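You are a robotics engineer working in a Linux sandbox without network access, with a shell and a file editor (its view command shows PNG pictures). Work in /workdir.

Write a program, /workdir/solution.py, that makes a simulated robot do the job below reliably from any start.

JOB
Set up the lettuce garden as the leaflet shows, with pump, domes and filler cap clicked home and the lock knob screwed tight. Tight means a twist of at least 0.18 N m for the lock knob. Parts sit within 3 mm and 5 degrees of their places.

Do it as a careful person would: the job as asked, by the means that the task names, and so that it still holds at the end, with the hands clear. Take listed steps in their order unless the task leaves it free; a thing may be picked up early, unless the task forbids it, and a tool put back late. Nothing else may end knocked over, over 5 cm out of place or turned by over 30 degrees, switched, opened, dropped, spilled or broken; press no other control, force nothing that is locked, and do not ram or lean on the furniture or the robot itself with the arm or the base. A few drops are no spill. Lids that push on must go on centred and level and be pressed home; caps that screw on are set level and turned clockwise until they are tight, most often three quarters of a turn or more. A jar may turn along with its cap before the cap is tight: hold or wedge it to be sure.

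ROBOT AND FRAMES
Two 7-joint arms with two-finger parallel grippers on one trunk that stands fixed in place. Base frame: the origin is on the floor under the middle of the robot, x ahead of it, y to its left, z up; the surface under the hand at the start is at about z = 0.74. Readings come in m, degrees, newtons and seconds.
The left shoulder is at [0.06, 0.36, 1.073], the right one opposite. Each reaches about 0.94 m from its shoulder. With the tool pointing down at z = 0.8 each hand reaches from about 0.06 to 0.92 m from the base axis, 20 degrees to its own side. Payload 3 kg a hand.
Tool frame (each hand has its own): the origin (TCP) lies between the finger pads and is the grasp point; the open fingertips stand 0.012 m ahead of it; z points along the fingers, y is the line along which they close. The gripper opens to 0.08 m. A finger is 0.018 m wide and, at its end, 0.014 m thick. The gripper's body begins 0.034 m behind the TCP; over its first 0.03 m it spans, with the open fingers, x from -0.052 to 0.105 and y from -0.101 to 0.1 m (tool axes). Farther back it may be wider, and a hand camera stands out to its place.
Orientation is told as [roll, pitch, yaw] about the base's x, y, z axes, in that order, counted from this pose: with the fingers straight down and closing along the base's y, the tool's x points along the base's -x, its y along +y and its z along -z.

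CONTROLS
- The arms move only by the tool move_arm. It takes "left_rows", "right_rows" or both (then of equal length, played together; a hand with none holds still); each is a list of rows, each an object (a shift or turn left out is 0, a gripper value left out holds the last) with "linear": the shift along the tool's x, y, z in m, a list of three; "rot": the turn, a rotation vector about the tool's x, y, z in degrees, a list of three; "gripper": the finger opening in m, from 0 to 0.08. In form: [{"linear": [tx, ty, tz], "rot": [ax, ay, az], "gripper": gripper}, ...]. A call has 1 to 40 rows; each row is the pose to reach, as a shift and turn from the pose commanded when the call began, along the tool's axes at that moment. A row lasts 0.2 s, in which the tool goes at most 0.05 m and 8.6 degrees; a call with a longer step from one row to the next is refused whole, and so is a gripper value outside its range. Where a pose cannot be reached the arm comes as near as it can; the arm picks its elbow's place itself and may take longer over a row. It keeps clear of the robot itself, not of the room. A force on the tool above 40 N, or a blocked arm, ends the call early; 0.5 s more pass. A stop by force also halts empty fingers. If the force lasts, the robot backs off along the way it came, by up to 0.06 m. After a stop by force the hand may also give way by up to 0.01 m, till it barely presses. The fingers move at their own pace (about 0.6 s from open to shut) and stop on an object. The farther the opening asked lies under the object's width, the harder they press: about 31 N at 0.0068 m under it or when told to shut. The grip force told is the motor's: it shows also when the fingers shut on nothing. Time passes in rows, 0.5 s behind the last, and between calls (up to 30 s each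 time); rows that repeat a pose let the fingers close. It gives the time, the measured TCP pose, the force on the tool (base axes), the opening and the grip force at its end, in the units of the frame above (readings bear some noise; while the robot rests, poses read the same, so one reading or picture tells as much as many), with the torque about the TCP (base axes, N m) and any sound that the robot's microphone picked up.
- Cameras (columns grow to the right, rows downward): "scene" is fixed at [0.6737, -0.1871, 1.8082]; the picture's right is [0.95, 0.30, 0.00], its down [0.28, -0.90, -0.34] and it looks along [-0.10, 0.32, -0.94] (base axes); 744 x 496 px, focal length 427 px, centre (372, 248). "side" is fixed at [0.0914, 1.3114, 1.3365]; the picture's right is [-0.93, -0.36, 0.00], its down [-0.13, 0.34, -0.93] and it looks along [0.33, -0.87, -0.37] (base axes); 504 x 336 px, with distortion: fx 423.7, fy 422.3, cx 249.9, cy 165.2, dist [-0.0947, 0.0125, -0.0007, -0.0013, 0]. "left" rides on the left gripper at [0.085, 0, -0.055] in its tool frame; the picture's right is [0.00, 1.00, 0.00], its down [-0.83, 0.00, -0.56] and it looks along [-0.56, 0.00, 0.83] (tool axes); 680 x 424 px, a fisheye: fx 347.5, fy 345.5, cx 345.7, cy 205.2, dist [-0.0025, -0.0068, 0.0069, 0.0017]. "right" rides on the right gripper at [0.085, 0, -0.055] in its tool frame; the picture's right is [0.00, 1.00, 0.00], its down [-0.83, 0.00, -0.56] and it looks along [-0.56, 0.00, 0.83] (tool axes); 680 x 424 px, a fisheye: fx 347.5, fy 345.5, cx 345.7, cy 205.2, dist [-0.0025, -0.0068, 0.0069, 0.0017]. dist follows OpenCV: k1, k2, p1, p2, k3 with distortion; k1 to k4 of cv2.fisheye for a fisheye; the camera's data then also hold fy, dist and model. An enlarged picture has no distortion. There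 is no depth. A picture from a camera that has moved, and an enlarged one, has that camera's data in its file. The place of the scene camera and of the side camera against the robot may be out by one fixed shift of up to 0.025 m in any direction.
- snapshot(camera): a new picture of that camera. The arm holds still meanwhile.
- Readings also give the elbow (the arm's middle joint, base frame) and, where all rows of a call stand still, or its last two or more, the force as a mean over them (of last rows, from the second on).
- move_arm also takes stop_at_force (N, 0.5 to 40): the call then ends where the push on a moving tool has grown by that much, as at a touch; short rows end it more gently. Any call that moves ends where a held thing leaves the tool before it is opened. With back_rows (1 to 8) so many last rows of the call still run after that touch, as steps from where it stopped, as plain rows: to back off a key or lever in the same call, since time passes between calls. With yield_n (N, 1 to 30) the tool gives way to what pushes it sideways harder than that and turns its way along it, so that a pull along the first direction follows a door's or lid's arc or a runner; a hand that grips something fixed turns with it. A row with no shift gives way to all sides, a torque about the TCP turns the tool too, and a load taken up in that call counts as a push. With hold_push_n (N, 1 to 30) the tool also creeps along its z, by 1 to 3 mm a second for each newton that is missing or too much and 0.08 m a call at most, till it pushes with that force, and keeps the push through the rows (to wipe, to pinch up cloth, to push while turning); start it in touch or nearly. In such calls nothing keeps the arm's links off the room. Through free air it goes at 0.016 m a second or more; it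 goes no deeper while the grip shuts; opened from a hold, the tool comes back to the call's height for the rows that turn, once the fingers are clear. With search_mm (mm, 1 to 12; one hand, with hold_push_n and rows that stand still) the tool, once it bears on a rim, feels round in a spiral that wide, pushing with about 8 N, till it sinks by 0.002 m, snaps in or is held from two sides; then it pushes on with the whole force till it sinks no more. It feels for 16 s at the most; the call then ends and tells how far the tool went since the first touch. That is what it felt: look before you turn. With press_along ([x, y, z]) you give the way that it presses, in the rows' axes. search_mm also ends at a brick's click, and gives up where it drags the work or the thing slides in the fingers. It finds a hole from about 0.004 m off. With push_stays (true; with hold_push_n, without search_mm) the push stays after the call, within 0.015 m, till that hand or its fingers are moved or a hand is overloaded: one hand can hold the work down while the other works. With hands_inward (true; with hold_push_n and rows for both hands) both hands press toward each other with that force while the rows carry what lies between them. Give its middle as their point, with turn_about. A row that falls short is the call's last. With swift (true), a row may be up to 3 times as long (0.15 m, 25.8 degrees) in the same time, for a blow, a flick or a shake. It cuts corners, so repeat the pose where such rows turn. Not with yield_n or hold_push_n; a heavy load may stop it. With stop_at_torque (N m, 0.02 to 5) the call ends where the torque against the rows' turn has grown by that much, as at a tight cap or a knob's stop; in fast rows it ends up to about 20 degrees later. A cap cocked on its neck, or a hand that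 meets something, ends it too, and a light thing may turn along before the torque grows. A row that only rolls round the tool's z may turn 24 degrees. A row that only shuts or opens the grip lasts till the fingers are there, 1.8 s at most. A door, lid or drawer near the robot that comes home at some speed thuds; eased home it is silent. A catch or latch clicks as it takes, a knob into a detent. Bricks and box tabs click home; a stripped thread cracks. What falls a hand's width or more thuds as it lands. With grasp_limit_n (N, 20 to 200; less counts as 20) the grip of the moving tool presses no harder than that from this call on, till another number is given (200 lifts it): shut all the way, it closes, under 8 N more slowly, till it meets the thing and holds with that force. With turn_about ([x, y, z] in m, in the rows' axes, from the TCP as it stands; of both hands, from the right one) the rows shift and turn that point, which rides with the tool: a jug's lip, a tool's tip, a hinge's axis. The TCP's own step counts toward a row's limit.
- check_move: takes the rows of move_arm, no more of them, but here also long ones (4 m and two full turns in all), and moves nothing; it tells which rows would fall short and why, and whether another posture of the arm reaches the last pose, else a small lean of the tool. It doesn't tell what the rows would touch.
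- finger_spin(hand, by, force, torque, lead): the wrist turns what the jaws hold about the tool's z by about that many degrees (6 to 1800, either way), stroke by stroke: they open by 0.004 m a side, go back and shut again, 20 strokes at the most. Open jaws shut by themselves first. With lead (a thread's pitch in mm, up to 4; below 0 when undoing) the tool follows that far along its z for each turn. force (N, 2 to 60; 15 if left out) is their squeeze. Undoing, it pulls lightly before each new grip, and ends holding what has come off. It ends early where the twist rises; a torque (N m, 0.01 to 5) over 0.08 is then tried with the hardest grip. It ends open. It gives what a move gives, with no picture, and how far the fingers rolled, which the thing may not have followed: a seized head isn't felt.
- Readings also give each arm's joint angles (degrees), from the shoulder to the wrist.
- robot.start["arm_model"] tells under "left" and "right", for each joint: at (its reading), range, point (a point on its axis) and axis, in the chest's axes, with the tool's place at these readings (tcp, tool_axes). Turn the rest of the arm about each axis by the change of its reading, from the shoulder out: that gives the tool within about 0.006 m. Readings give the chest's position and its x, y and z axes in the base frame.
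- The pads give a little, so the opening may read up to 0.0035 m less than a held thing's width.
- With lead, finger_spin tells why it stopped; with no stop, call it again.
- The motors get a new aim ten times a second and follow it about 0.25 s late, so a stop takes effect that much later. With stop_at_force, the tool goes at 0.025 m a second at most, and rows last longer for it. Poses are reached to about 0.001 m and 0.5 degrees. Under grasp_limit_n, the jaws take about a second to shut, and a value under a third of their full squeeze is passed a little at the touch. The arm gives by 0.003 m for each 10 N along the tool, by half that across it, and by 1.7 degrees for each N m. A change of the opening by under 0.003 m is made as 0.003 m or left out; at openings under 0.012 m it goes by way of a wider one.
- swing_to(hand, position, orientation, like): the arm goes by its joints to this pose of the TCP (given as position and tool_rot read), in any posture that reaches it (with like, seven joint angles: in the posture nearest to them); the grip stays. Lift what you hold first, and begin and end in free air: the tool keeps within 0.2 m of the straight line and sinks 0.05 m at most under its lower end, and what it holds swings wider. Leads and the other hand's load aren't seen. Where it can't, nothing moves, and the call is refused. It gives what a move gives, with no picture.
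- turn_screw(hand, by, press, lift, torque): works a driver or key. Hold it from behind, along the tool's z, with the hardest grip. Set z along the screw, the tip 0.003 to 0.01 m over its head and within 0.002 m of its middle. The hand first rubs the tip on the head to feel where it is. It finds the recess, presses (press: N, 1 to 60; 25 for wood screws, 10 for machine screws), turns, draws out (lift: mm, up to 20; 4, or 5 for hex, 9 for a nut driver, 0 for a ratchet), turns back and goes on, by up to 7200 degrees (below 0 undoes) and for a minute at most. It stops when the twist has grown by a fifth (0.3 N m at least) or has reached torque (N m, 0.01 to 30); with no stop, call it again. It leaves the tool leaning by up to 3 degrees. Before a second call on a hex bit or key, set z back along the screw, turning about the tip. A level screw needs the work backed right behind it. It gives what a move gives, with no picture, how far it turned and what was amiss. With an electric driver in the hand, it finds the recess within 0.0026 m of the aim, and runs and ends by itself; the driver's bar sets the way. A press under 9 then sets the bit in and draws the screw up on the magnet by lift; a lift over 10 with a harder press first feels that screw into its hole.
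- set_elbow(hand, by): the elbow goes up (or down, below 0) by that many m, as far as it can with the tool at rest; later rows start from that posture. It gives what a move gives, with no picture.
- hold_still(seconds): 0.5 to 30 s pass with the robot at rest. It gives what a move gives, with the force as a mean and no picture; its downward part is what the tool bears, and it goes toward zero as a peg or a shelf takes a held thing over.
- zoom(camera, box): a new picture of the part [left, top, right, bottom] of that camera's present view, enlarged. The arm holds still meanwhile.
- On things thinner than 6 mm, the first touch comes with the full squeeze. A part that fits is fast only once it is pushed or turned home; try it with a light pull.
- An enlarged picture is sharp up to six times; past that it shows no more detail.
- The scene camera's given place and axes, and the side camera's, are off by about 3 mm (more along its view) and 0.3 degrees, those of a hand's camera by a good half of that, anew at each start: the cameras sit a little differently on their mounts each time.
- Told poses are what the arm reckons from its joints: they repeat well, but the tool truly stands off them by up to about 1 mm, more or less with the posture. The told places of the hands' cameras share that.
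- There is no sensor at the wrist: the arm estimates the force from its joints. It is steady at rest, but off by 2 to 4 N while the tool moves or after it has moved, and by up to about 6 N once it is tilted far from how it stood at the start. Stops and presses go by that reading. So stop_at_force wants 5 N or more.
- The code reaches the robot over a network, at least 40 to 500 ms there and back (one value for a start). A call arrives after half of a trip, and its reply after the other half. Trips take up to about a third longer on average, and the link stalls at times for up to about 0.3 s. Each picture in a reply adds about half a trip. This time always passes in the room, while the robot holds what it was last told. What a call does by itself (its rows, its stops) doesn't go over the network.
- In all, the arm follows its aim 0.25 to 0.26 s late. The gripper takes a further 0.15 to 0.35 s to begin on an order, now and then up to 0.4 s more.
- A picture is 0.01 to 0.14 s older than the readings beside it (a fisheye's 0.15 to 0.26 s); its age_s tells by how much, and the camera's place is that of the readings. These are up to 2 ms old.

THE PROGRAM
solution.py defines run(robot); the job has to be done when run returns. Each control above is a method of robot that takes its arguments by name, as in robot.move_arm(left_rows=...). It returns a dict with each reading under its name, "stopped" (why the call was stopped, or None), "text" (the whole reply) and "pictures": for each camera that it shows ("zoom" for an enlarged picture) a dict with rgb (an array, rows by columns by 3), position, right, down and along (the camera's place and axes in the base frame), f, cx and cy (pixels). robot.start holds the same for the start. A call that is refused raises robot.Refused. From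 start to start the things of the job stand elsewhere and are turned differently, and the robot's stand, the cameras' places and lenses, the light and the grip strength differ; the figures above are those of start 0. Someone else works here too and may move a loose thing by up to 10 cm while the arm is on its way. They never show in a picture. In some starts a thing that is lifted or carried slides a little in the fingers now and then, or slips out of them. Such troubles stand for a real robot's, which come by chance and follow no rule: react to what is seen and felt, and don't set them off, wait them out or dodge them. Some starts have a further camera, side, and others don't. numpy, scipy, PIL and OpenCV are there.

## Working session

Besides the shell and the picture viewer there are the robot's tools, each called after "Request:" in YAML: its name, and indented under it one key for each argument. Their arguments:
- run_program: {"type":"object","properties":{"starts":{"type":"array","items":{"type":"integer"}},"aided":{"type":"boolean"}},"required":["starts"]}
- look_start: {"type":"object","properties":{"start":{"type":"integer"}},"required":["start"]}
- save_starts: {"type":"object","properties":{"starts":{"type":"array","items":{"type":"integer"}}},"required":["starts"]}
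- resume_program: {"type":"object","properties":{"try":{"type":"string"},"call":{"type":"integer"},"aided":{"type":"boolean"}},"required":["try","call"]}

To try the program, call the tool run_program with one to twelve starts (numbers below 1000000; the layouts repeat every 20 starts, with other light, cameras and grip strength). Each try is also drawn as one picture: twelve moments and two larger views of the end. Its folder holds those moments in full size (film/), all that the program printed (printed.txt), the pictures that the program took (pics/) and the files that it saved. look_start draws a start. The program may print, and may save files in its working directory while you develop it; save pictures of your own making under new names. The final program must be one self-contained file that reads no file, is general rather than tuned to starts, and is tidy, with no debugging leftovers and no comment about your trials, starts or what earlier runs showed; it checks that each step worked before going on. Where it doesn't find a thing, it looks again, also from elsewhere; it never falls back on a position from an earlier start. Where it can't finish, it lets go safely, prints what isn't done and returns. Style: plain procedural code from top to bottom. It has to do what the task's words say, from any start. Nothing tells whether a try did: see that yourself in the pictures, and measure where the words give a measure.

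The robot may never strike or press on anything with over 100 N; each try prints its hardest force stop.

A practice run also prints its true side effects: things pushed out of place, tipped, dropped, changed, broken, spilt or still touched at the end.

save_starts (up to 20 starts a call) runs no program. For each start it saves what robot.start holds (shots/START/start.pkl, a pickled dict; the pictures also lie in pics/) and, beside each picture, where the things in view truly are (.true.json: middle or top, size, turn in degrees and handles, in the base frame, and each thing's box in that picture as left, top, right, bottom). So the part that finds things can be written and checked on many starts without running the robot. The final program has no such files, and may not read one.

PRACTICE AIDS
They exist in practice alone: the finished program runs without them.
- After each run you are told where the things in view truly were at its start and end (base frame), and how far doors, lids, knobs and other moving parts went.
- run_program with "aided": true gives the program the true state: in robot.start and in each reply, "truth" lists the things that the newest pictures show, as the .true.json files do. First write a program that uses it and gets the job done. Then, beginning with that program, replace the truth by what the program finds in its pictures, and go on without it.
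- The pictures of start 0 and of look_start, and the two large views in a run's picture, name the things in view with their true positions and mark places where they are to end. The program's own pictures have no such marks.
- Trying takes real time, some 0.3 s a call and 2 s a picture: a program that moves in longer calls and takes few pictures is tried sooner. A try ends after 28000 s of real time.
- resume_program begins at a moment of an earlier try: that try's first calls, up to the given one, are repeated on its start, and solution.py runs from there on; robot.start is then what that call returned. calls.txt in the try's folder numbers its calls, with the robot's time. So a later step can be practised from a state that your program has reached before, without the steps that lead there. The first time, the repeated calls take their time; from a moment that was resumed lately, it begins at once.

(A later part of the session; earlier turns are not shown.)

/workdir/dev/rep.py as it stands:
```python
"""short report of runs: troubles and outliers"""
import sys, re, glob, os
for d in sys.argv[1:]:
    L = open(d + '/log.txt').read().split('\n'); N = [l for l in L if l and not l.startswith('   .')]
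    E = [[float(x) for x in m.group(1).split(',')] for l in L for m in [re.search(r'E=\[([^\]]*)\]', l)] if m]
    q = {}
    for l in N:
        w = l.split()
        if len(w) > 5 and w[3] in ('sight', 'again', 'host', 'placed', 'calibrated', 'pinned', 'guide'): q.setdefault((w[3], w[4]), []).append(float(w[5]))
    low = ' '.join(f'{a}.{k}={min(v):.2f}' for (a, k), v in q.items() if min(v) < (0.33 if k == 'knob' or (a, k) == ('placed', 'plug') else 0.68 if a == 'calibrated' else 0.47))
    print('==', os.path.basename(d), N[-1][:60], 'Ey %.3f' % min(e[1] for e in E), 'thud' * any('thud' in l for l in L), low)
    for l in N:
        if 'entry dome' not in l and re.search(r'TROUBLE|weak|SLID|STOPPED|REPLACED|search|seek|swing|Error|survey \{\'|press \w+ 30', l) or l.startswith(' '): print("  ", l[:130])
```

View /tmp/e137.png

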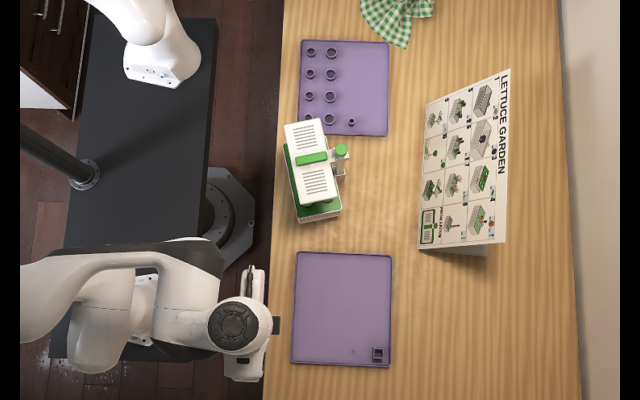

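Request:
run_program:
  starts: [138,139,140,141,142,143]

```text
start 138: the program ran to its end; ended at 1246 s after 748 calls; force stops 0; side effects: none; picture: runs/048_start138/film.png
truly, at the start (base frame, m): garden base middle [0.566, 0.137, 0.782], turned 103.0 degrees; grow deck middle [0.602, 0.453, 0.757], turned -89.0 degrees; water gauge middle [0.566, 0.312, 0.785], turned -89.0 degrees; grow basket middle [0.501, 0.524, 0.771], turned -89.0 degrees; seed plug middle [0.442, 0.523, 0.774], turned -89.0 degrees; grow basket middle [0.502, 0.456, 0.771], turned -89.0 degrees; seed plug middle [0.443, 0.455, 0.774], turned -89.0 degrees; grow basket middle [0.502, 0.388, 0.771], turned -89.0 degrees; seed plug middle [0.443, 0.387, 0.774], turned -89.0 degrees; grow basket middle [0.503, 0.32, 0.771], turned -89.0 degrees; seed plug middle [0.444, 0.319, 0.774], turned -89.0 degrees; lamp post middle [0.651, -0.268, 0.859], turned -90.0 degrees; lamp hood middle [0.605, -0.126, 0.757], turned -90.0 degrees; water pump middle [0.631, 0.313, 0.768], turned -89.0 degrees; grow dome middle [0.422, 0.052, 0.758], turned -86.0 degrees; grow dome middle [0.469, -0.113, 0.762], turned -90.0 degrees
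truly, at the end (base frame, m): garden base middle [0.564, 0.137, 0.782], turned 103.0 degrees; grow deck middle [0.578, 0.14, 0.832], turned 103.0 degrees; water gauge middle [0.543, 0.131, 0.811], turned -91.0 degrees; grow basket middle [0.538, 0.194, 0.812], turned -92.0 degrees; seed plug middle [0.537, 0.194, 0.819], turned -92.0 degrees; grow basket middle [0.591, 0.207, 0.812], turned -140.0 degrees; seed plug middle [0.591, 0.207, 0.819], turned -62.0 degrees; grow basket middle [0.618, 0.086, 0.812], turned -121.0 degrees; seed plug middle [0.618, 0.087, 0.819], turned -63.0 degrees; grow basket middle [0.566, 0.073, 0.812], turned -46.0 degrees; seed plug middle [0.566, 0.073, 0.819], turned -92.0 degrees; lamp post middle [0.507, 0.125, 0.881], turned -77.0 degrees; lamp hood middle [0.558, 0.137, 0.978], turned 103.0 degrees; water pump middle [0.578, 0.14, 0.77], turned -77.0 degrees; grow dome middle [0.618, 0.086, 0.855], turned -88.0 degrees; grow dome middle [0.591, 0.207, 0.855], turned -34.0 degrees
The lettuce garden is set up.

start 139: the program ran to its end; ended at 1297 s after 710 calls; force stops 0; side effects: none; picture: runs/048_start139/film.png
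truly, at the start (base frame, m): garden base middle [0.703, -0.006, 0.782], turned 27.0 degrees; grow deck middle [0.762, 0.315, 0.757], turned -90.0 degrees; water gauge middle [0.725, 0.175, 0.785], turned -90.0 degrees; grow basket middle [0.662, 0.387, 0.771], turned -90.0 degrees; seed plug middle [0.603, 0.387, 0.774], turned -90.0 degrees; grow basket middle [0.662, 0.319, 0.771], turned -90.0 degrees; seed plug middle [0.603, 0.319, 0.774], turned -90.0 degrees; grow basket middle [0.662, 0.251, 0.771], turned -90.0 degrees; seed plug middle [0.603, 0.251, 0.774], turned -90.0 degrees; grow basket middle [0.662, 0.183, 0.771], turned -90.0 degrees; seed plug middle [0.603, 0.183, 0.774], turned -90.0 degrees; lamp post middle [0.801, -0.421, 0.859], turned -86.0 degrees; lamp hood middle [0.744, -0.283, 0.757], turned -86.0 degrees; water pump middle [0.79, 0.175, 0.768], turned -90.0 degrees; grow dome middle [0.602, -0.216, 0.762], turned -86.0 degrees; grow dome middle [0.607, -0.282, 0.762], turned -86.0 degrees
truly, at the end (base frame, m): garden base middle [0.704, -0.005, 0.782], turned 27.0 degrees; grow deck middle [0.71, -0.016, 0.832], turned 27.0 degrees; water gauge middle [0.694, 0.016, 0.811], turned -122.0 degrees; grow basket middle [0.667, -0.069, 0.812], turned -91.0 degrees; seed plug middle [0.667, -0.069, 0.819], turned -63.0 degrees; grow basket middle [0.643, -0.02, 0.812], turned -108.0 degrees; seed plug middle [0.642, -0.021, 0.819], turned -63.0 degrees; grow basket middle [0.778, -0.012, 0.812], turned -167.0 degrees; seed plug middle [0.779, -0.011, 0.819], turned -106.0 degrees; grow basket middle [0.753, 0.036, 0.812], turned -135.0 degrees; seed plug middle [0.753, 0.036, 0.819], turned -92.0 degrees; lamp post middle [0.676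, 0.048, 0.881], turned -63.0 degrees; lamp hood middle [0.701, 0.001, 0.978], turned 27.0 degrees; water pump middle [0.71, -0.017, 0.77], turned -153.0 degrees; grow dome middle [0.753, 0.036, 0.855], turned -103.0 degrees; grow dome middle [0.778, -0.012, 0.855], turned -55.0 degrees
The lettuce garden is set up.

start 140: the program ran to its end; ended at 1466 s after 741 calls; force stops 0; side effects: none; picture: runs/048_start140/film.png
truly, at the start (base frame, m): garden base middle [0.588, 0.155, 0.782], turned -84.0 degrees; grow deck middle [0.612, 0.465, 0.757], turned -90.0 degrees; water gauge middle [0.575, 0.325, 0.785], turned -90.0 degrees; grow basket middle [0.512, 0.537, 0.771], turned -90.0 degrees; seed plug middle [0.453, 0.537, 0.774], turned -90.0 degrees; grow basket middle [0.512, 0.469, 0.771], turned -90.0 degrees; seed plug middle [0.453, 0.469, 0.774], turned -90.0 degrees; grow basket middle [0.512, 0.401, 0.771], turned -90.0 degrees; seed plug middle [0.453, 0.401, 0.774], turned -90.0 degrees; grow basket middle [0.512, 0.333, 0.771], turned -90.0 degrees; seed plug middle [0.453, 0.333, 0.774], turned -90.0 degrees; lamp post middle [0.655, -0.269, 0.859], turned -91.0 degrees; lamp hood middle [0.611, -0.126, 0.757], turned -91.0 degrees; water pump middle [0.64, 0.325, 0.768], turned -90.0 degrees; grow dome middle [0.457, 0.064, 0.758], turned -30.0 degrees; grow dome middle [0.475, -0.112, 0.762], turned -91.0 degrees
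truly, at the end (base frame, m): garden base middle [0.59, 0.155, 0.782], turned -84.0 degrees; grow deck middle [0.576, 0.153, 0.832], turned -84.0 degrees; water gauge middle [0.612, 0.157, 0.811], turned -99.0 degrees; grow basket middle [0.61, 0.094, 0.812], turned -84.0 degrees; seed plug middle [0.61, 0.093, 0.819], turned -84.0 degrees; grow basket middle [0.556, 0.088, 0.812], turned -129.0 degrees; seed plug middle [0.557, 0.087, 0.819], turned -114.0 degrees; grow basket middle [0.543, 0.211, 0.812], turned -131.0 degrees; seed plug middle [0.598, 0.217, 0.819], turned -115.0 degrees; grow basket middle [0.597, 0.217, 0.812], turned -55.0 degrees; seed plug middle [0.543, 0.21, 0.819], turned -71.0 degrees; lamp post middle [0.648, 0.161, 0.881], turned -84.0 degrees; lamp hood middle [0.596, 0.156, 0.978], turned -84.0 degrees; water pump middle [0.576, 0.154, 0.77], turned -84.0 degrees; grow dome middle [0.543, 0.211, 0.855], turned -27.0 degrees; grow dome middle [0.597, 0.217, 0.855], turned -43.0 degrees
The lettuce garden is set up.

start 141: the program ran to its end; ended at 1391 s after 802 calls; force stops 1, the hardest at 40 N; side effects: none; picture: runs/048_start141/film.png
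truly, at the start (base frame, m): garden base middle [0.641, 0.155, 0.782], turned -7.0 degrees; grow deck middle [0.717, 0.445, 0.757], turned -87.0 degrees; water gauge middle [0.688, 0.303, 0.785], turned -87.0 degrees; grow basket middle [0.613, 0.511, 0.771], turned -87.0 degrees; seed plug middle [0.554, 0.508, 0.774], turned -87.0 degrees; grow basket middle [0.617, 0.443, 0.771], turned -87.0 degrees; seed plug middle [0.558, 0.44, 0.774], turned -87.0 degrees; grow basket middle [0.621, 0.376, 0.771], turned -87.0 degrees; seed plug middle [0.562, 0.372, 0.774], turned -87.0 degrees; grow basket middle [0.625, 0.308, 0.771], turned -87.0 degrees; seed plug middle [0.566, 0.304, 0.774], turned -87.0 degrees; lamp post middle [0.755, -0.273, 0.859], turned -93.0 degrees; lamp hood middle [0.717, -0.129, 0.757], turned -93.0 degrees; water pump middle [0.753, 0.307, 0.768], turned -87.0 degrees; grow dome middle [0.719, 0.031, 0.758], turned -104.0 degrees; grow dome middle [0.581, -0.109, 0.762], turned -93.0 degrees
truly, at the end (base frame, m): garden base middle [0.642, 0.157, 0.782], turned -7.0 degrees; grow deck middle [0.64, 0.144, 0.832], turned -7.0 degrees; water gauge middle [0.645, 0.18, 0.811], turned -36.0 degrees; grow basket middle [0.699, 0.11, 0.812], turned -140.0 degrees; seed plug middle [0.706, 0.163, 0.819], turned -76.0 degrees; grow basket middle [0.582, 0.18, 0.812], turned -111.0 degrees; seed plug middle [0.7, 0.11, 0.819], turned -65.0 degrees; grow basket middle [0.574, 0.126, 0.812], turned -93.0 degrees; seed plug middle [0.574, 0.127, 0.819], turned -68.0 degrees; grow basket middle [0.706, 0.164, 0.812], turned -93.0 degrees; seed plug middle [0.582, 0.181, 0.819], turned -67.0 degrees; lamp post middle [0.65, 0.216, 0.881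], turned -97.0 degrees; lamp hood middle [0.644, 0.164, 0.978], turned -7.0 degrees; water pump middle [0.64, 0.143, 0.77], turned -7.0 degrees; grow dome middle [0.706, 0.164, 0.855], turned 175.0 degrees; grow dome middle [0.582, 0.18, 0.855], turned -105.0 degrees
At the pump: the pump was not gripped.
The lettuce garden is set up.

start 142: the program ran to its end; ended at 1223 s after 710 calls; force stops 0; side effects: none; picture: runs/048_start142/film.png
truly, at the start (base frame, m): garden base middle [0.48, -0.009, 0.782], turned -3.0 degrees; grow deck middle [0.612, 0.265, 0.757], turned -90.0 degrees; water gauge middle [0.575, 0.125, 0.785], turned -90.0 degrees; grow basket middle [0.512, 0.337, 0.771], turned -90.0 degrees; seed plug middle [0.453, 0.337, 0.774], turned -90.0 degrees; grow basket middle [0.512, 0.269, 0.771], turned -90.0 degrees; seed plug middle [0.453, 0.269, 0.774], turned -90.0 degrees; grow basket middle [0.512, 0.201, 0.771], turned -90.0 degrees; seed plug middle [0.453, 0.201, 0.774], turned -90.0 degrees; grow basket middle [0.512, 0.133, 0.771], turned -90.0 degrees; seed plug middle [0.453, 0.133, 0.774], turned -90.0 degrees; lamp post middle [0.653, -0.432, 0.859], turned -81.0 degrees; lamp hood middle [0.585, -0.299, 0.757], turned -81.0 degrees; water pump middle [0.64, 0.125, 0.768], turned -90.0 degrees; grow dome middle [0.411, -0.133, 0.758], turned 44.0 degrees; grow dome middle [0.449, -0.308, 0.762], turned -81.0 degrees
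truly, at the end (base frame, m): garden base middle [0.481, -0.008, 0.782], turned -3.0 degrees; grow deck middle [0.481, -0.021, 0.832], turned -3.0 degrees; water gauge middle [0.483, 0.015, 0.811], turned -93.0 degrees; grow basket middle [0.419, -0.044, 0.812], turned -138.0 degrees; seed plug middle [0.419, -0.044, 0.819], turned -62.0 degrees; grow basket middle [0.421, 0.01, 0.812], turned -138.0 degrees; seed plug middle [0.421, 0.01, 0.819], turned -63.0 degrees; grow basket middle [0.543, -0.051, 0.812], turned -54.0 degrees; seed plug middle [0.543, -0.05, 0.819], turned -68.0 degrees; grow basket middle [0.545, 0.003, 0.812], turned -50.0 degrees; seed plug middle [0.544, 0.004, 0.819], turned -49.0 degrees; lamp post middle [0.485, 0.051, 0.881], turned -93.0 degrees; lamp hood middle [0.482, -0.001, 0.978], turned -3.0 degrees; water pump middle [0.48, -0.022, 0.77], turned -3.0 degrees; grow dome middle [0.545, 0.003, 0.855], turned 39.0 degrees; grow dome middle [0.421, 0.01, 0.855], turned -55.0 degrees
The lettuce garden is set up.

start 143: the program ran to its end; ended at 1275 s after 711 calls; force stops 0; side effects: none; picture: runs/048_start143/film.png
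truly, at the start (base frame, m): garden base middle [0.634, 0.02, 0.782], turned 169.0 degrees; grow deck middle [0.712, 0.315, 0.757], turned -90.0 degrees; water gauge middle [0.675, 0.175, 0.785], turned -90.0 degrees; grow basket middle [0.612, 0.387, 0.771], turned -90.0 degrees; seed plug middle [0.553, 0.387, 0.774], turned -90.0 degrees; grow basket middle [0.612, 0.319, 0.771], turned -90.0 degrees; seed plug middle [0.553, 0.319, 0.774], turned -90.0 degrees; grow basket middle [0.612, 0.251, 0.771], turned -90.0 degrees; seed plug middle [0.553, 0.251, 0.774], turned -90.0 degrees; grow basket middle [0.612, 0.183, 0.771], turned -90.0 degrees; seed plug middle [0.553, 0.183, 0.774], turned -90.0 degrees; lamp post middle [0.73, -0.447, 0.859], turned -95.0 degrees; lamp hood middle [0.697, -0.302, 0.757], turned -95.0 degrees; water pump middle [0.74, 0.175, 0.768], turned -90.0 degrees; grow dome middle [0.535, -0.117, 0.758], turned -31.0 degrees; grow dome middle [0.563, -0.277, 0.762], turned -95.0 degrees
truly, at the end (base frame, m): garden base middle [0.633, 0.018, 0.782], turned 169.0 degrees; grow deck middle [0.636, 0.031, 0.832], turned 169.0 degrees; water gauge middle [0.63, -0.004, 0.811], turned -41.0 degrees; grow basket middle [0.701, 0.046, 0.812], turned -57.0 degrees; seed plug middle [0.7, 0.047, 0.819], turned -55.0 degrees; grow basket middle [0.692, -0.007, 0.812], turned -55.0 degrees; seed plug middle [0.691, -0.006, 0.819], turned -84.0 degrees; grow basket middle [0.581, 0.069, 0.812], turned -55.0 degrees; seed plug middle [0.58, 0.069, 0.819], turned -116.0 degrees; grow basket middle [0.57, 0.016, 0.812], turned -85.0 degrees; seed plug middle [0.57, 0.016, 0.819], turned -56.0 degrees; lamp post middle [0.621, -0.04,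 0.881], turned -101.0 degrees; lamp hood middle [0.631, 0.011, 0.978], turned 169.0 degrees; water pump middle [0.636, 0.032, 0.77], turned -11.0 degrees; grow dome middle [0.57, 0.016, 0.855], turned -27.0 degrees; grow dome middle [0.581, 0.069, 0.855], turned -75.0 degrees
The lettuce garden is set up.
```

```bash
cd /workdir; python dev/rep.py runs/048*; grep -n -B14 -A22 "TROUBLE" runs/048_start141/log.txt | cut -c1-330; grep -n "STOP=[^N]" runs/048_start141/log.txt | grep -v finger_spin | cut -c1-420
```

```text
== 048_start138 #748 v152 c108 real 1.04e+03 calls 748 Ey -0.399  
   #46 v12 c39 survey {'plug': 1} base:0.71 deck:0.91 hood:0.93 post:0.74 cap:0.81 gauge:0.73 knob:0.72 pump:0.87 basket:0.78 basket:
   #167 v40 c60 hold SLID deck 0.393 0.869 [-0.14  0.02  2.47] [ 0.04  0.25 -0.08] err -
   #700 v145 c100 weak post 0.549 [-0.69 -0.54  0.07]
   #735 v152 c108 entry knob STOPPED [-0.11  0.66  3.37]
== 048_start139 #710 v144 c96 real 1.05e+03 calls 710 Ey -0.398  
== 048_start140 #741 v147 c99 real 1.1e+03 calls 741 Ey -0.399  
== 048_start141 #802 v160 c109 real 1.18e+03 calls 802 Ey -0.398  calibrated.left=0.60 pinned.base=0.32 placed.gauge=0.09 placed.basket=0.29 placed.plug=0.24
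   #89 v22 c47 TROUBLE pump the pump was not gripped
   #101 v24 c48 seek pump 2 0.898 [-0.5   1.88  2.17] err -
   #290 v64 c65 REPLACED gauge 0.271 [-0.48  1.51 -0.12] 0.227 False err -
   #310 v69 c67 weak deck 0.615 [-0.45 -2.11 -0.11]
   #519 v113 c90 REPLACED plug 0.37 [-0.64  0.16  0.79] 0.245 False err -
   #534 v116 c91 hold SLID plug 0.638 0.764 [ 3.25 -0.51 -1.04] [-0.23 -2.55  0.01] err -
   #599 v127 c95 hold SLID dome 0.487 0.783 [0.7014, -0.5176, 1.0734] [-0.23 -0.44 -0.  ] err -
   #725 v149 c101 hold SLID hood 0.244 0.929 [-0.5  -0.57  5.61] [-0.01 -1.56  0.61] err -
== 048_start142 #710 v144 c104 real 1.06e+03 calls 710 Ey -0.399  
   #202 v46 c59 entry cap STOPPED [-0.09 -0.32  1.72]
   #231 v52 c60 weak deck 0.603 [-0.55 -0.06  0.08]
== 048_start143 #711 v144 c105 real 1.08e+03 calls 711 Ey -0.399  
   #329 v73 c69 weak deck 0.595 [0.18 0.32 0.24]
39-   .72 t=130.4 swing_to {'hand': 'left', 'position': [0.573345832791472, 0.18840980546705444, 1.0456], 'like': [18.09886218480498, -2.4390146033349396, 0.0, 125.49085607328519, 0.0, 56.94815853004977, -11.901137815195021], 'orientation': [-3.1805546814635168e-15, -4.999999999999981, -30.0]} p=[0.5729, 0.188, 1.0454] r=[0.2, -
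40-   .73 t=131.3 move_arm {'left_rows': 1} p=[0.5731, 0.1884, 1.0356] r=[-0.2, -5.1, -30.1] F=[0.8, 1.4, -0.3] M=[-0.11, -0.04, 0.06] w=0.08 g=0.0 E=[0.1312, 0.3359, 1.391] J=[14, -1, 4, 127, 2, 50, -13] STOP=None | 
41-   .76 t=133.6 move_arm {'left_rows': 1} p=[0.5732, 0.1884, 1.0437] r=[-0.2, -5.2, -30.1] F=[0.4, -1.8, 1.6] M=[0.33, -0.06, 0.04] w=0.08 g=0.0 E=[0.1282, 0.337, 1.391] J=[14, -2, 4, 126, 2, 51, -13] STOP=None | 
42-   .77 t=135.8 swing_to {'hand': 'left', 'position': [0.6125309349025594, 0.1363889366939978, 1.044355100089933], 'like': [20.700222340561126, 11.553636272207058, 0.0, 107.66082093991668, 0.0, 60.785542787876274, 50.7002223405611], 'orientation': [-3.1805546814635168e-15, 4.999999999999995, 29.99999999999997]} p=[0.6121, 0.13
43-#79 v20 c47 pinned base 0.455 0.646 [-0.08  0.3  -1.04] err -
44-   .80 t=142.0 swing_to {'hand': 'left', 'position': [0.7513327280052734, 0.30810865645778474, 1.0448], 'like': [4.300842694306446, 27.231947923432962, 0.0, 84.32669490814632, 0.0, 68.44135716842072, -36.84699524341254], 'orientation': [0.000108517738767315, 6.270710958403997e-05, -41.147837937718975]} p=[0.7516, 0.3078, 1.04
45-   .81 t=144.1 move_arm {'left_rows': 7} p=[0.7503, 0.3083, 0.86] r=[0.0, 0.0, -41.2] F=[0.0, 0.8, 0.2] M=[-0.12, -0.08, 0.19] w=0.08 g=0.1 E=[0.324, 0.344, 1.264] J=[3, 40, 2, 93, -1, 48, -36] STOP=None | 
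46-#83 v21 c47 sight pump 0.887 [ 0.14 -1.06 -2.13] err -
47-   .84 t=146.9 move_arm {'left_rows': 4} p=[0.7516, 0.3069, 0.8318] r=[0.0, 0.0, -42.2] F=[-0.4, -1.0, 2.2] M=[0.23, -0.11, 0.04] w=0.0223 g=0.1 E=[0.3339, 0.3439, 1.2499] J=[3, 42, 2, 92, -2, 45, -37] STOP=None | 
48-   .85 t=149.4 move_arm {'left_rows': 9, 'stop_at_force': 8} p=[0.7509, 0.307, 0.7986] r=[0.0, 0.0, -42.7] F=[-0.6, 2.1, 0.9] M=[-0.15, -0.19, 0.01] w=0.0223 g=0.1 E=[0.344, 0.3429, 1.2331] J=[3, 46, 2, 91, -2, 43, -37] STOP=None | 
49-#87 v22 c47 again pump 0.895 0.383 [ 0.02  0.04 -0.09] [-0.22 -0.68  0.4 ] err -
50-   .88 t=152.7 move_arm {'left_rows': 6, 'stop_at_force': 6} p=[0.7522, 0.3071, 0.7943] r=[0.1, 0.0, -42.7] F=[-0.9, 1.5, 2.9] M=[-0.02, -0.1, 0.14] w=0.0223 g=0.1 E=[0.346, 0.3431, 1.23] J=[3, 47, 2, 91, -2, 42, -37] STOP=None | 
51-   .89 t=153.8 move_arm {'left_rows': 1, 'grasp_limit_n': 60} p=[0.7518, 0.307, 0.7944] r=[0.1, 0.1, -42.7] F=[1.0, 2.8, 1.5] M=[-0.29, 0.02, 0.04] w=0.0124 g=0.1 E=[0.346, 0.3431, 1.23] J=[3, 47, 2, 91, -2, 42, -37] STOP=stopped in row 1 (left hand): the force on the tool passed its limit at 40 N (the readings are from after
52-#89 v22 c47 gripped pump 0.0124 [ 0.46 -0.69  1.79]
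53:#89 v22 c47 TROUBLE pump the pump was not gripped
54-   .90 t=154.8 move_arm {'left_rows': 1} p=[0.7527, 0.307, 0.7943] r=[0.1, 0.2, -42.7] F=[1.3, 2.8, 0.6] M=[-0.33, 0.01, 0.05] w=0.0265 g=0.2 E=[0.3459, 0.3433, 1.2291] J=[3, 47, 2, 91, -2, 42, -37] STOP=None | stops so far: 1, the hardest at 40 N
55-   .91 t=158.4 move_arm {'left_rows': 11, 'stop_at_force': 20} p=[0.7521, 0.3068, 0.8643] r=[0.1, 0.1, -42.6] F=[0.7, 1.4, -1.2] M=[-0.05, -0.2, 0.1] w=0.0265 g=0.0 E=[0.3239, 0.345, 1.2652] J=[3, 39, 2, 92, -2, 48, -37] STOP=None | stops so far: 1, the hardest at 40 N
56-   .92 t=159.3 move_arm {'right_rows': 1} p=[0.3803, -0.3806, 1.1302] r=[0.1, 0.3, -0.1] F=[0.5, 0.6, 1.0] M=[-0.05, -0.12, -0.02] w=0.08 g=0.1 E=[-0.0981, -0.351, 1.359] J=[-4, -44, 0, 149, 0, 75, -4] STOP=None | stops so far: 1, the hardest at 40 N
57-   .93 t=161.3 move_arm {'left_rows': 7} p=[0.7515, 0.3071, 1.0413] r=[0.1, 0.2, -42.5] F=[-1.1, 0.3, 0.2] M=[0.03, -0.17, 0.08] w=0.0265 g=0.0 E=[0.278, 0.348, 1.3161] J=[2, 27, 3, 85, -2, 68, -37] STOP=None | stops so far: 1, the hardest at 40 N
58-   .94 t=163.2 swing_to {'hand': 'left', 'position': [0.7581514756997172, 0.30709135077098115, 1.041005631081192], 'like': [4.052375153419235, 41.03962585494108, 0.0, 63.31821358668978, 0.0, 75.64216055836916, 4.052375153419242], 'orientation': [0.0, 14.000000000000007, 0.0]} p=[0.7579, 0.3072, 1.0408] r=[-0.3, 14.1, 0.1] F=[
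59-   .95 t=164.6 move_arm {'left_rows': 1} p=[0.7579, 0.3075, 1.0409] r=[0.1, 14.1, -0.4] F=[-0.5, -1.0, 0.4] M=[0.11, -0.3, 0.05] w=0.08 g=0.1 E=[0.3311, 0.3399, 1.2541] J=[4, 42, 0, 59, 1, 93, 4] STOP=None | stops so far: 1, the hardest at 40 N
60-   .98 t=168.2 swing_to {'hand': 'left', 'position': [0.6732060140758592, 0.35229543589974593, 1.0409], 'like': [-0.11659447070255187, 10.088729313707177, 0.0, 110.20330988859784, 0.0, 59.707960797694994, -30.11659447070256], 'orientation': [-3.1805546814635168e-15, -4.999999999999981, -30.0]} p=[0.6729, 0.3528, 1.0409] r=[-0
61-   .99 t=169.1 move_arm {'left_rows': 1} p=[0.6732, 0.3523, 1.0274] r=[0.3, -4.9, -29.9] F=[1.3, 2.8, -0.4] M=[-0.27, 0.06, 0.08] w=0.08 g=0.0 E=[0.2029, 0.3589, 1.367] J=[1, 11, -1, 112, 3, 53, -31] STOP=None | stops so far: 1, the hardest at 40 N
62-#101 v24 c48 seek pump 2 0.898 [-0.5   1.88  2.17] err -
63-#101 v24 c48 way pump hand=left yaw=135 lean=0 turn=180 effort=44
64-   .102 t=172.5 move_arm {'left_rows': 1} p=[0.673, 0.3524, 1.0469] r=[0.3, -4.9, -29.9] F=[1.5, 1.4, -0.6] M=[-0.26, 0.05, 0.02] w=0.08 g=0.0 E=[0.1969, 0.3591, 1.37] J=[1, 10, -1, 110, 3, 55, -31] STOP=None | stops so far: 1, the hardest at 40 N
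65-   .103 t=174.5 swing_to {'hand': 'left', 'position': [0.6499160654422526, 0.15073650956063875, 1.0468005244982779], 'like': [18.114658340255765, 23.457335047463637, 0.0, 90.76848303759236, 0.0, 65.77418191494401, 18.11465834025578], 'orientation': [0.0, 14.000000000000007, 0.0]} p=[0.6494, 0.1506, 1.0465] r=[0.2, 14.2, 0.2] 
66-   .106 t=177.8 swing_to {'hand': 'left', 'position': [0.572931977073612, 0.18826266712138295, 1.0467], 'like': [18.12825293033655, -2.5662534136656205, 0.0, 125.47009799002694, 0.0, 57.0961554236387, -11.871747069663456], 'orientation': [-3.1805546814635168e-15, -4.999999999999981, -30.0]} p=[0.5725, 0.1887, 1.0465] r=[0.0, 
67-   .107 t=178.7 move_arm {'left_rows': 1} p=[0.5728, 0.1879, 1.036] r=[-0.2, -4.7, -29.6] F=[0.8, -1.2, -0.2] M=[0.19, 0.09, 0.13] w=0.08 g=0.1 E=[0.132, 0.336, 1.391] J=[13, -1, 5, 126, 2, 50, -12] STOP=None | stops so far: 1, the hardest at 40 N
68-   .110 t=180.9 move_arm {'left_rows': 1} p=[0.5729, 0.1879, 1.0453] r=[-0.2, -4.7, -29.6] F=[1.0, 0.8, -1.1] M=[-0.04, 0.07, -0.01] w=0.08 g=0.0 E=[0.1289, 0.3359, 1.3912] J=[13, -2, 5, 126, 2, 51, -12] STOP=None | stops so far: 1, the hardest at 40 N
69-   .111 t=183.2 swing_to {'hand': 'left', 'position': [0.61223511314653, 0.13590202819159025, 1.045408914159499], 'like': [20.753062956222134, 11.481026695393382, 0.0, 107.60044922553845, 0.0, 60.91852407906817, 50.753062956222166], 'orientation': [-3.1805546814635168e-15, 4.999999999999995, 30.00000000000003]} p=[0.613, 0.13
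70-#113 v27 c51 pinned base 0.432 0.627 [-0.18  0.25 -1.06] err -
71-   .114 t=191.7 swing_to {'hand': 'left', 'position': [0.7509992379881396, 0.30896749059272594, 1.0449], 'like': [4.2320825509379825, 27.146965926782244, 0.0, 84.44462720898323, 0.0, 68.40840686423454, -129.13896416788728], 'orientation': [0.00036449019067681936, 0.00041322942614867433, -133.37104671882526]} p=[0.7512, 0.3093
72-   .115 t=193.8 move_arm {'left_rows': 7} p=[0.7508, 0.3088, 0.8594] r=[0.0, -0.1, -133.3] F=[-0.1, 1.9, 0.1] M=[-0.15, -0.21, 0.01] w=0.08 g=0.1 E=[0.325, 0.343, 1.264] J=[3, 40, 1, 93, -1, 48, -129] STOP=None | stops so far: 1, the hardest at 40 N
73-#117 v28 c51 sight pump 0.853 [ 0.75 -1.47 -2.3 ] err -
74-   .118 t=196.7 move_arm {'left_rows': 4} p=[0.7512, 0.3072, 0.8324] r=[0.1, 0.0, -133.3] F=[1.2, -0.7, 1.3] M=[0.19, -0.05, 0.05] w=0.0223 g=0.0 E=[0.333, 0.3419, 1.251] J=[3, 42, 1, 92, -1, 45, -128] STOP=None | stops so far: 1, the hardest at 40 N
75-   .119 t=199.1 move_arm {'left_rows': 9, 'stop_at_force': 8} p=[0.7517, 0.3075, 0.7983] r=[0.0, 0.0, -132.9] F=[0.9, 0.0, 2.2] M=[0.09, -0.13, 0.07] w=0.0223 g=0.1 E=[0.3449, 0.3419, 1.232] J=[3, 46, 1, 91, -1, 43, -128] STOP=None | stops so far: 1, the hardest at 40 N
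51:   .89 t=153.8 move_arm {'left_rows': 1, 'grasp_limit_n': 60} p=[0.7518, 0.307, 0.7944] r=[0.1, 0.1, -42.7] F=[1.0, 2.8, 1.5] M=[-0.29, 0.02, 0.04] w=0.0124 g=0.1 E=[0.346, 0.3431, 1.23] J=[3, 47, 2, 91, -2, 42, -37] STOP=stopped in row 1 (left hand): the force on the tool passed its limit at 40 N (the readings are from after the stop); the commanded pose is now the measured one | stops so far: 1, the hardest at 4
665:   .760 t=1154.8 move_arm {'right_rows': 10, 'stop_at_force': 6} p=[0.58, -0.1096, 0.7679] r=[0.0, 0.1, 0.0] F=[0.1, -0.7, 2.1] M=[0.06, -0.03, 0.02] w=0.029 g=26.2 E=[0.2841, -0.253, 1.285] J=[25, 35, 0, 119, 0, 26, 26] STOP=stopped in row 9 (right hand): the force on the tool changed by as much as was asked; the commanded pose now lies on the row's line, as far along as the tool got | stops so far: 1, the harde
```

```bash
cd /workdir; grep -v '^   \.' runs/048_start141/log.txt | cut -c1-150 | head -90; cat dev/dv.py; cat dev/t_cal.py
```

```text
#46 v12 c39 survey {} base:0.69 deck:0.86 hood:0.93 post:0.72 cap:0.79 gauge:0.64 knob:0.72 pump:0.68 basket:0.80 basket:0.74 basket:0.72 basket:0.67 
#46 v12 c39 way pump hand=left yaw=225 lean=0 turn=-180 effort=44
#67 v17 c45 calibrated left 0.6 [1.95 0.91 1.2 ] err -
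#79 v20 c47 pinned base 0.455 0.646 [-0.08  0.3  -1.04] err -
#83 v21 c47 sight pump 0.887 [ 0.14 -1.06 -2.13] err -
#87 v22 c47 again pump 0.895 0.383 [ 0.02  0.04 -0.09] [-0.22 -0.68  0.4 ] err -
#89 v22 c47 gripped pump 0.0124 [ 0.46 -0.69  1.79]
#89 v22 c47 TROUBLE pump the pump was not gripped
#101 v24 c48 seek pump 2 0.898 [-0.5   1.88  2.17] err -
#101 v24 c48 way pump hand=left yaw=135 lean=0 turn=180 effort=44
#113 v27 c51 pinned base 0.432 0.627 [-0.18  0.25 -1.06] err -
#117 v28 c51 sight pump 0.853 [ 0.75 -1.47 -2.3 ] err -
#121 v29 c51 again pump 0.881 0.682 [0.14 0.11 0.5 ] [-0.06 -0.32  0.17] err -
#123 v29 c51 gripped pump 0.0074 [ 0.15 -0.06  1.32]
#129 v30 c51 hold kept pump 0.916 0.916 [-0.92 -0.5   0.16] [-0.15  0.07 -0.69] err -
#133 v32 c51 host base 0.607 [-0.1  -0.78 -1.08] 0.145 err -
#136 v32 c51 entry pump  [0.32 0.19 4.4 ]
#137 v32 c51 press pump 25 [ 0.42 -0.61  0.3 ] heard: snap
#138 v32 c51 let go pump 14.3 17.8
#143 v33 c51 placed pump 0.825 [ 0.54 -0.29  0.08] 0.55 False err -
#143 v33 c51 way deck hand=left yaw=270 lean=0 turn=0 effort=27.5
#156 v36 c54 pinned base 0.316 0.634 [ 0.67  1.08 -1.6 ] err -
#160 v37 c54 sight deck 0.932 [ 0.75 -0.16  0.23] err -
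#164 v38 c54 again deck 0.935 0.416 [ 1.25 -0.23  0.09] [-0.   -0.03 -0.02] err -
#166 v38 c54 gripped deck 0.0437 [-0.4   0.36  0.28]
#171 v39 c54 hold kept deck 0.88 0.887 [ 0.06 -0.48 -0.02] [ 0.04 -0.31 -0.07] err -
#173 v40 c55 host base 0.687 [-0.19  0.46  0.4 ] 0.00169 err -
#176 v40 c55 tipped [0.2  0.73 0.94]
#178 v40 c55 tipped [-0.08 -0.19 -0.38]
#180 v40 c55 levelled [ 0.87 -0.08  0.13]
#183 v41 c55 hold kept deck 0.787 0.792 [ 0.42 -0.01 -0.24] [ 0.24 -0.24  0.09] err -
#183 v41 c55 lying [ 1.84  1.31 -1.87] 0.146
#184 v41 c55 let go deck 14 41.4
#191 v43 c56 placed deck 0.879 [ 1.65  1.45 -1.7 ] 0.17 False err -
#191 v43 c56 way cap hand=right yaw=15 lean=0 turn=60 effort=46
#213 v48 c61 calibrated right 0.856 [-2.46 -0.33 -0.29] err -
#217 v49 c61 sight cap 0.82 [ 3.45 -0.33 -0.2 ] err -
#221 v50 c61 again cap 0.792 0.757 [ 0.14 -0.04 -0.31] [-0.07 -0.18  0.08] err -
#223 v50 c61 gripped cap 0.0166 [ 0.03 -0.28 -0.16]
#229 v51 c62 hold kept cap 0.932 0.931 [-0.22  0.16  0.06] [-0.32  1.1   0.  ] err -
#233 v53 c62 host deck 0.872 [ 0.13  0.08 -0.29] 0.0255 err -
#236 v53 c62 entry cap  [ 0.23 -0.29  1.48]
#237 v53 c62 press cap 22 [ 0.03  0.01 -0.12] heard: snap
#238 v53 c62 let go cap 14.4 6.54
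#243 v54 c62 placed cap 0.785 [-0.16  0.2   0.08] 0.385 False err -
#243 v54 c62 way gauge hand=left yaw=15 lean=0 turn=60 effort=30.7
#250 v55 c62 sight gauge 0.779 [ 0.   -1.05 -1.64] err -
#254 v56 c63 again gauge 0.909 0.174 [ 0.37  0.29 -0.7 ] [-0.13 -0.7   0.3 ] err -
#256 v56 c63 gripped gauge 0.0131 [0.68 0.43 0.35]
#261 v57 c63 hold kept gauge 0.746 0.856 [ 0.06 -0.52 -0.36] [-0.45  0.13 -0.  ] err -
#265 v59 c63 host deck 0.687 [-2.37 -0.77 -0.64] 0.0367 err -
#268 v59 c63 entry gauge  [ 0.29  0.22 48.84]
#269 v59 c63 slide gauge  [-0.31  0.12  1.34]
#270 v59 c63 press gauge 6 [ 0.39 -0.38 -1.16] 
#271 v59 c63 let go gauge 14.1 6.2
#278 v61 c64 placed gauge 0.0896 [-0.18  0.72 -1.15] 0.573 False err -
#290 v64 c65 REPLACED gauge 0.271 [-0.48  1.51 -0.12] 0.227 False err -
#290 v64 c66 way basket hand=left yaw=45 lean=0 turn=15 effort=45.8
#294 v65 c66 sight basket 0.814 [-0.54 -1.96 -1.09] err -
#298 v66 c67 again basket 0.842 0.252 [ 0.06  0.15 -0.07] [ 0.37 -0.73 -0.06] err -
#300 v66 c67 gripped basket 0.037 [ 0.14  0.39 -0.38]
#306 v67 c67 hold kept basket 0.897 0.897 [ 0.57 -0.58  0.08] [-0.34 -0.03 -0.  ] err -
#310 v69 c67 weak deck 0.615 [-0.45 -2.11 -0.11]
#310 v69 c73 host deck 0.615 [-0.45 -2.11 -0.11] 0.0309 err -
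#313 v69 c73 entry basket  [ 0.1  -0.37 33.69]
#314 v69 c73 slide basket  [ 0.3  -0.27  0.59]
#315 v69 c73 press basket 6 [ 0.9  -0.57 -0.91] 
#316 v69 c73 let go basket 10.8 2.95
#323 v71 c74 placed basket 0.29 [ 0.73  0.94 -1.22] 0.746 False err -
#323 v71 c75 way basket hand=left yaw=315 lean=0 turn=-15 effort=46.5
#327 v72 c75 sight basket 0.822 [-1.06  0.52 -1.49] err -
#331 v73 c75 again basket 0.863 0.814 [-0.2   0.25  0.46] [ 0.29 -0.38 -0.22] err -
#333 v73 c75 gripped basket 0.0363 [-0.18  0.56  0.04]
#338 v74 c76 hold kept basket 0.884 0.884 [-0.34 -0.57  0.26] [-0.   -0.07  0.  ] err -
#342 v76 c76 host deck 0.894 [-0.9   3.4   0.21] 0.0822 err -
#345 v76 c76 entry basket  [ 0.55  0.09 34.12]
#346 v76 c76 slide basket  [-0.45  0.09  0.92]
#347 v76 c76 press basket 6 [ 0.15  0.09 -1.18] 
#348 v76 c76 let go basket 10.3 2.83
#355 v78 c78 placed basket 0.812 [ 0.01  0.77 -0.98] 0.307 False err -
#355 v78 c78 way basket hand=left yaw=345 lean=0 turn=-45 effort=48.8
#359 v79 c78 sight basket 0.874 [ 0.58 -0.73 -1.25] err -
#363 v80 c78 again basket 0.868 0.311 [ 0.12  0.1  -0.03] [-0.13 -0.48  0.18] err -
#365 v80 c78 gripped basket 0.0357 [-0.26 -0.46 -0.09]
#371 v81 c79 hold kept basket 0.887 0.887 [ 0.08 -0.55 -0.31] [-0.06 -0.27  0.  ] err -
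#375 v83 c79 host deck 0.935 [ 1.26  1.26 -0.11] 0.0227 err -
#378 v83 c79 entry basket  [ 0.02 -0.28 34.23]
#379 v83 c79 slide basket  [-0.18  0.22  1.53]
#380 v83 c79 press basket 6 [ 0.62 -0.08 -0.97] 
#381 v83 c79 let go basket 6.6 2.97
"""dev helpers: loads the src modules"""
import glob, pickle, sys, os, time
for _f in sorted(glob.glob('/workdir/src/[a-z]_*.py')): exec(compile(open(_f).read(), _f, 'exec'))
np.set_printoptions(precision=2, suppress=True, linewidth=190)
def lv(f, mount=None):
    f = f.rsplit('.', 1)[0] if f[-4] == '.' else f
    v = NS(**pickle.load(open(f + '.pkl', 'rb'))); v.rgb = cv2.imread(f + '.jpg')[..., ::-1].copy()
    v.number = f
    if mount is not None: v.camera = v.tool @ mount
    return v
def oldv(f, mount):
    d = pickle.load(open(f, 'rb')); pic = d['pic']; L = d['last']
    hand = min(('left', 'right'), key=lambda h: norm(np.array(L[h + '_position']) - pic['position']))
    Rc = Rotation.from_matrix(np.array([pic['right'], pic['down'], pic['along']]).T).as_matrix()
    t = frame(L[hand + '_position'], Rc @ CAMERA[:3, :3].T)
    return NS(hand=hand, tool=t, camera=t @ mount[hand], opening=L[hand + '_grip_width'], rgb=pic['rgb'], f=pic['f'], centre=np.array([pic['cx'], pic['cy']]), name=f)
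def proj(v, P):
    q = carry(inv(v.camera), P); return q[..., :2] / q[..., 2:] * v.f + v.centre
def rectify(v, O, ex, ey, xr, yr, k=8, grid=5, gamma=0.7):
    xs = np.arange(xr[0], xr[1], 1 / k); ys = np.arange(yr[1], yr[0], -1 / k)
    P = np.array(O) + (xs[None, :, None] * np.array(ex) + ys[:, None, None] * np.array(ey)) * MM
    uv = proj(v, P).astype(np.float32)
    im = cv2.remap(((v.rgb[..., ::-1] / 255.) ** gamma * 255).astype(np.uint8), uv[..., 0], uv[..., 1], cv2.INTER_CUBIC)
    ov = im.copy()
    for x in range(int(np.ceil(xr[0] / grid)) * grid, xr[1], grid):
        u = int((x - xr[0]) * k); cv2.line(ov, (u, 0), (u, 9999), (0, 255, 255) if x else (0, 0, 255), 1)
        if x % (2 * grid) == 0: cv2.putText(im, str(x), (u + 1, 12), 0, .4, (0, 0, 255), 1, cv2.LINE_AA)
    for y in range(int(np.ceil(yr[0] / grid)) * grid, yr[1], grid):
        u = int((yr[1] - y) * k); cv2.line(ov, (0, u), (9999, u), (0, 255, 255) if y else (0, 0, 255), 1)
        if y % (2 * grid) == 0: cv2.putText(im, str(y), (0, u - 1), 0, .4, (0, 0, 255), 1, cv2.LINE_AA)
    return cv2.addWeighted(im, .75, ov, .25, 0)
def sheet(ims, cols, f='/tmp/m.png', sc=1):
    ims = [cv2.resize(i, None, fx=sc, fy=sc, interpolation=cv2.INTER_AREA) for i in ims]
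    h = max(i.shape[0] for i in ims); w = max(i.shape[1] for i in ims)
    M = np.zeros(((len(ims) + cols - 1) // cols * h, cols * w, 3), np.uint8)
    for k, i in enumerate(ims): M[k // cols * h:k // cols * h + i.shape[0], k % cols * w:k % cols * w + i.shape[1]] = i
    cv2.imwrite(f, M)
def label(im, s):
    cv2.putText(im, s, (4, 22), 0, .7, (0, 0, 255), 2, cv2.LINE_AA); return im
def draw(v, items, im=None, col=(0, 0, 255), step=None):
    im = ((v.rgb[..., ::-1] / 255.) ** .75 * 255).astype(np.uint8).copy() if im is None else im
    for shape, T, others in items:
        P, D = visible_outline(v, shape, T, step or max(.5, 6 / pixels_per_mm(v, T[:3, 3])), others)
        for p in project(v, carry(T, P)):
            if abs(p).max() < 5000: cv2.circle(im, (int(p[0] * 16), int(p[1] * 16)), 14, col, -1, cv2.LINE_AA, 4)
    return im
def truth_pose(t):
    n = t['name'].split()[-1]; c = np.array(t['centre']); T = upright([c[0], c[1], t['foot_top_z'][0]], t['yaw'])
    return n, T @ {'base': offset(0, -14.1), 'deck': offset(0, 0, 6), 'hood': offset(0, 51.2)}.get(n, np.eye(4))
def truth_all(tr):
    out = [truth_pose(t) for t in tr]
    H = [p for n, p in out if n == 'hood'][0]
    out += [('cap', H @ offset(143, -129)), ('knob', H @ offset(143, -67.5)), ('dome', H @ offset(54, -187)), ('dome', H @ offset(120, -187))]
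    ds = [p for n, p in out if n == 'dome']
    if min(apart(p, H @ offset(-12, -187)) for p in ds) > 0.01: out.append(('dome', H @ offset(-12, -187)))
    res = []
    for n, p in out:
        if not any(n == m and apart(p, q) < 0.01 for m, q in res): res.append((n, p))
    return res
def shapefit(groups, make, q, iters=(2.5,1.5,1.0,.6,.5,.5), qs=3., verbose=True):
    """groups: list of [views, pose, leeway, others]; make(q)->shape. Alternating ICP style."""
    from scipy.spatial import cKDTree
    q = np.array(q, float); n = len(q); q0 = q.copy()
    for reach in iters:
        rows = []; R = []; W = []; B = []
        for gi, g in enumerate(groups):
            for v in g[0]:
                T = g[1]; sc = pixels_per_mm(v, T[:3, 3]); st = max(.6, 5 / sc); eye = carry(inv(T), v.camera[:3, 3]) / MM
                P, D = visible_outline(v, make(q), T, st, g[3] if len(g) > 3 else ())
                ok = in_picture(v, project(v, carry(T, P))); P, D = P[ok], D[ok]
                if len(P) < 5: continue
                band = max(3, round(reach * sc)); e, nn, w = nearest_edges(v, carry(T, P), D @ T[:3, :3].T, band)
                f = lambda P, T: ((project(v, carry(T, P)) - e) * nn).sum(1)
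                r = f(P, T); J = np.zeros((len(P), n + 6 * len(groups)))
                for i in range(n):
                    dq = q.copy(); dq[i] += .02; P2, D2 = outline(make(dq), eye, st)
                    d, j = cKDTree(np.c_[P2, np.abs(D2)]).query(np.c_[P / MM, np.abs(D)])
                    J[:, i] = np.clip((f(P2[j] * MM, T) - r) / .02, -3 * sc, 3 * sc) * (d < .15)
                for i in range(6): J[:, n + 6 * gi + i] = (f(P, nudged(T, np.eye(6)[i] * .01)) - r) * 100
                k = 1 / max(1, sc / 4)
                rows.append(J * k); R.append(r * k); W.append(w); B.append(np.full(len(r), max(.8, band / 3.5) * k))
        J, r, w, b = np.vstack(rows), *map(np.concatenate, (R, W, B))
        L = np.diag(np.r_[np.ones(n) * qs, *[g[2] for g in groups]] ** -2.); dx = np.zeros(J.shape[1])
        for _ in range(8):
            k = w / (1 + ((r + J @ dx) / b) ** 2) ** 2; dx = -np.linalg.solve(J.T @ (J * k[:, None]) + L, J.T @ (k * r))
        q += dx[:n]
        for gi, g in enumerate(groups): g[1] = nudged(g[1], dx[n + 6 * gi:n + 6 * gi + 6])
    if verbose: print('q', q, '\nsd', np.sqrt(np.diag(inv(J.T @ (J * k[:, None]) + L)))[:n], 'qual', np.mean(w * (abs(r + J @ dx) < 1.5 * b)).round(2))
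    return q
def lvs(run, *ns):
    return [lv(glob.glob(f'/workdir/runs/{run}/v{n:03d}*.pkl')[0]) for n in ns]
def thing_in(v, kind, i=0):
    return [t for t in v.things if t.kind == kind][i]
def held_pose(v):
    return v.tool @ (v.load or v.held[v.hand]).hold if hasattr(v,'load') else v.tool @ v.held[v.hand].hold
def crop(v, im, P, r, size=560):
    c = project(v, np.array(P)); k = int(r * pixels_per_mm(v, np.array(P)))
    return cv2.resize(cv2.getRectSubPix(im, (2 * k, 2 * k), (float(c[0]), float(c[1]))), (size, size), interpolation=cv2.INTER_CUBIC)
import json
def pv(f, mount=None, opening=0.08):
    """view from a run's own pics folder"""
    j = json.load(open(f[:-4] + '.json')); R = Rotation.from_matrix(np.array([j['right'], j['down'], j['along']]).T).as_matrix()
    t = frame(j['position'], R) @ inv(CAMERA)
    return NS(number=f, name=f, tool=t, camera=t @ (CAMERA if mount is None else mount), opening=opening, rgb=cv2.imread(f)[..., ::-1].copy(), f=j['f'], centre=np.array([j['cx'], j['cy']]))
exec(open('/workdir/dev/dv.py').read())
import re
cv2.setNumThreads(1)
def joint(views, start, others, reaches=(6, 4, *WIDE)):
    return fit(views, SHAPES["deck"], start, [4, 4, 1, 0.3, 0.3, 2], others, reaches=reaches, mount_leeway=[2, 2, 2, 0.2, 0.2, 0.2])
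def setm(views, M):
    for v in views: v.camera = v.tool @ M
def old(views, pose, others, M):
    setm(views, M)
    return joint(views, sighting(views[0], "deck", pose, 3 * MM, others).pose, others)
def lsq(views, pose, others, M, reaches=(6, 4, *WIDE)):
    setm(views, M)
    alone = [fit([v], SHAPES["deck"], sighting(v, "deck", pose, 3 * MM, others).pose, [4, 4, 4, 0.1, 0.1, 1], others) for v in views]
    terms = np.vstack([np.c_[np.eye(3, 2), -v.tool[:3, :3]] * a.quality for v, a in zip(views, alone)])
    gaps = np.concatenate([(a.pose - pose)[:3, 3] * a.quality for a in alone])
    x, y, *shift = np.linalg.lstsq(terms, gaps, rcond=None)[0]
    setm(views, frame(shift) @ M)
    return joint(views, frame(pose[:3, 3] + [x, y, 0], best(alone).pose[:3, :3]), others, reaches)
def lsqw(*a): return lsq(*a, WIDE)
def lsqf(*a): return lsq(*a, (1.5, 1.2, 1, .7, .5))
def A(views, pose, others, M): return best(lsqw(views, pose, others, offset(z=z) @ M) for z in (-4, 0, 4))
def C1(views, pose, others, M):
    setm(views, M)
    alone = [sighting(v, "deck", pose, 3 * MM, others) for v in views]
    terms = np.vstack([np.c_[np.eye(2), -v.tool[:2, :2]] for v in views])
    x, y, *shift = np.linalg.lstsq(terms, np.concatenate([(a.pose - pose)[:2, 3] for a in alone]), rcond=None)[0]
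    setm(views, frame([*shift, 0]) @ M)
    return joint(views, frame(pose[:3, 3] + [x, y, 0], alone[0].pose[:3, :3]), others, WIDE)
def C(views, pose, others, M): return best(C1(views, pose, others, offset(z=z) @ M) for z in (-5, -2.5, 0, 2.5, 5))
def multi(views, pose, others, M):
    fits = []
    for shift in np.vstack([np.zeros(3), np.eye(3), -np.eye(3)]) * 4 * MM:
        fits.append(old(views, pose, others, frame(shift) @ M))
    return best(fits)
rng = np.random.default_rng(int(sys.argv[1])); sd = float(sys.argv[2]); names = sys.argv[3].split(',')
bad = {n: 0 for n in names}; T = {n: 0 for n in names}; N = 0
for run in sys.argv[4:]:
    for m in re.finditer(r' v(\d+) c\d+ calibrated (\w+) ([\d.]+)', open(run + '/log.txt').read()):
        n = int(m.group(1))
        try: V = lvs(os.path.basename(run), *range(n - 4, n + 1))
        except Exception: continue
        state.things = V[-1].things; deck = the('deck'); others = hiding(deck)
        ref = max((f(V, deck.pose, others, CAMERA) for f in (old, A, C)), key=lambda f: f.merit)
        for k in range(1):
            M = nudged(ref.mount, np.r_[rng.normal(0, sd, 3), rng.normal(0, .12, 3)]); P = nudged(deck.pose, [*rng.normal(0, 1.5, 2), 0, 0, 0, rng.normal(0, .5)])
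            N += 1; out = []
            for name in names:
                t = time.time(); f = globals()[name](V, P, others, M); T[name] += time.time() - t
                d = norm((f.mount - ref.mount)[:3, 3]) / MM; bad[name] += d > .5; out.append((name, round(float(f.quality), 2), round(float(d), 1)))
            if any(o[2] > .5 or o[1] < .65 for o in out): print(run[5:], m.group(2), 'ref %.2f' % ref.quality, ((M - ref.mount)[:3, 3] / MM).round(1), out, flush=True)
print(N, bad, {n: round(t / N, 2) for n, t in T.items()})
```

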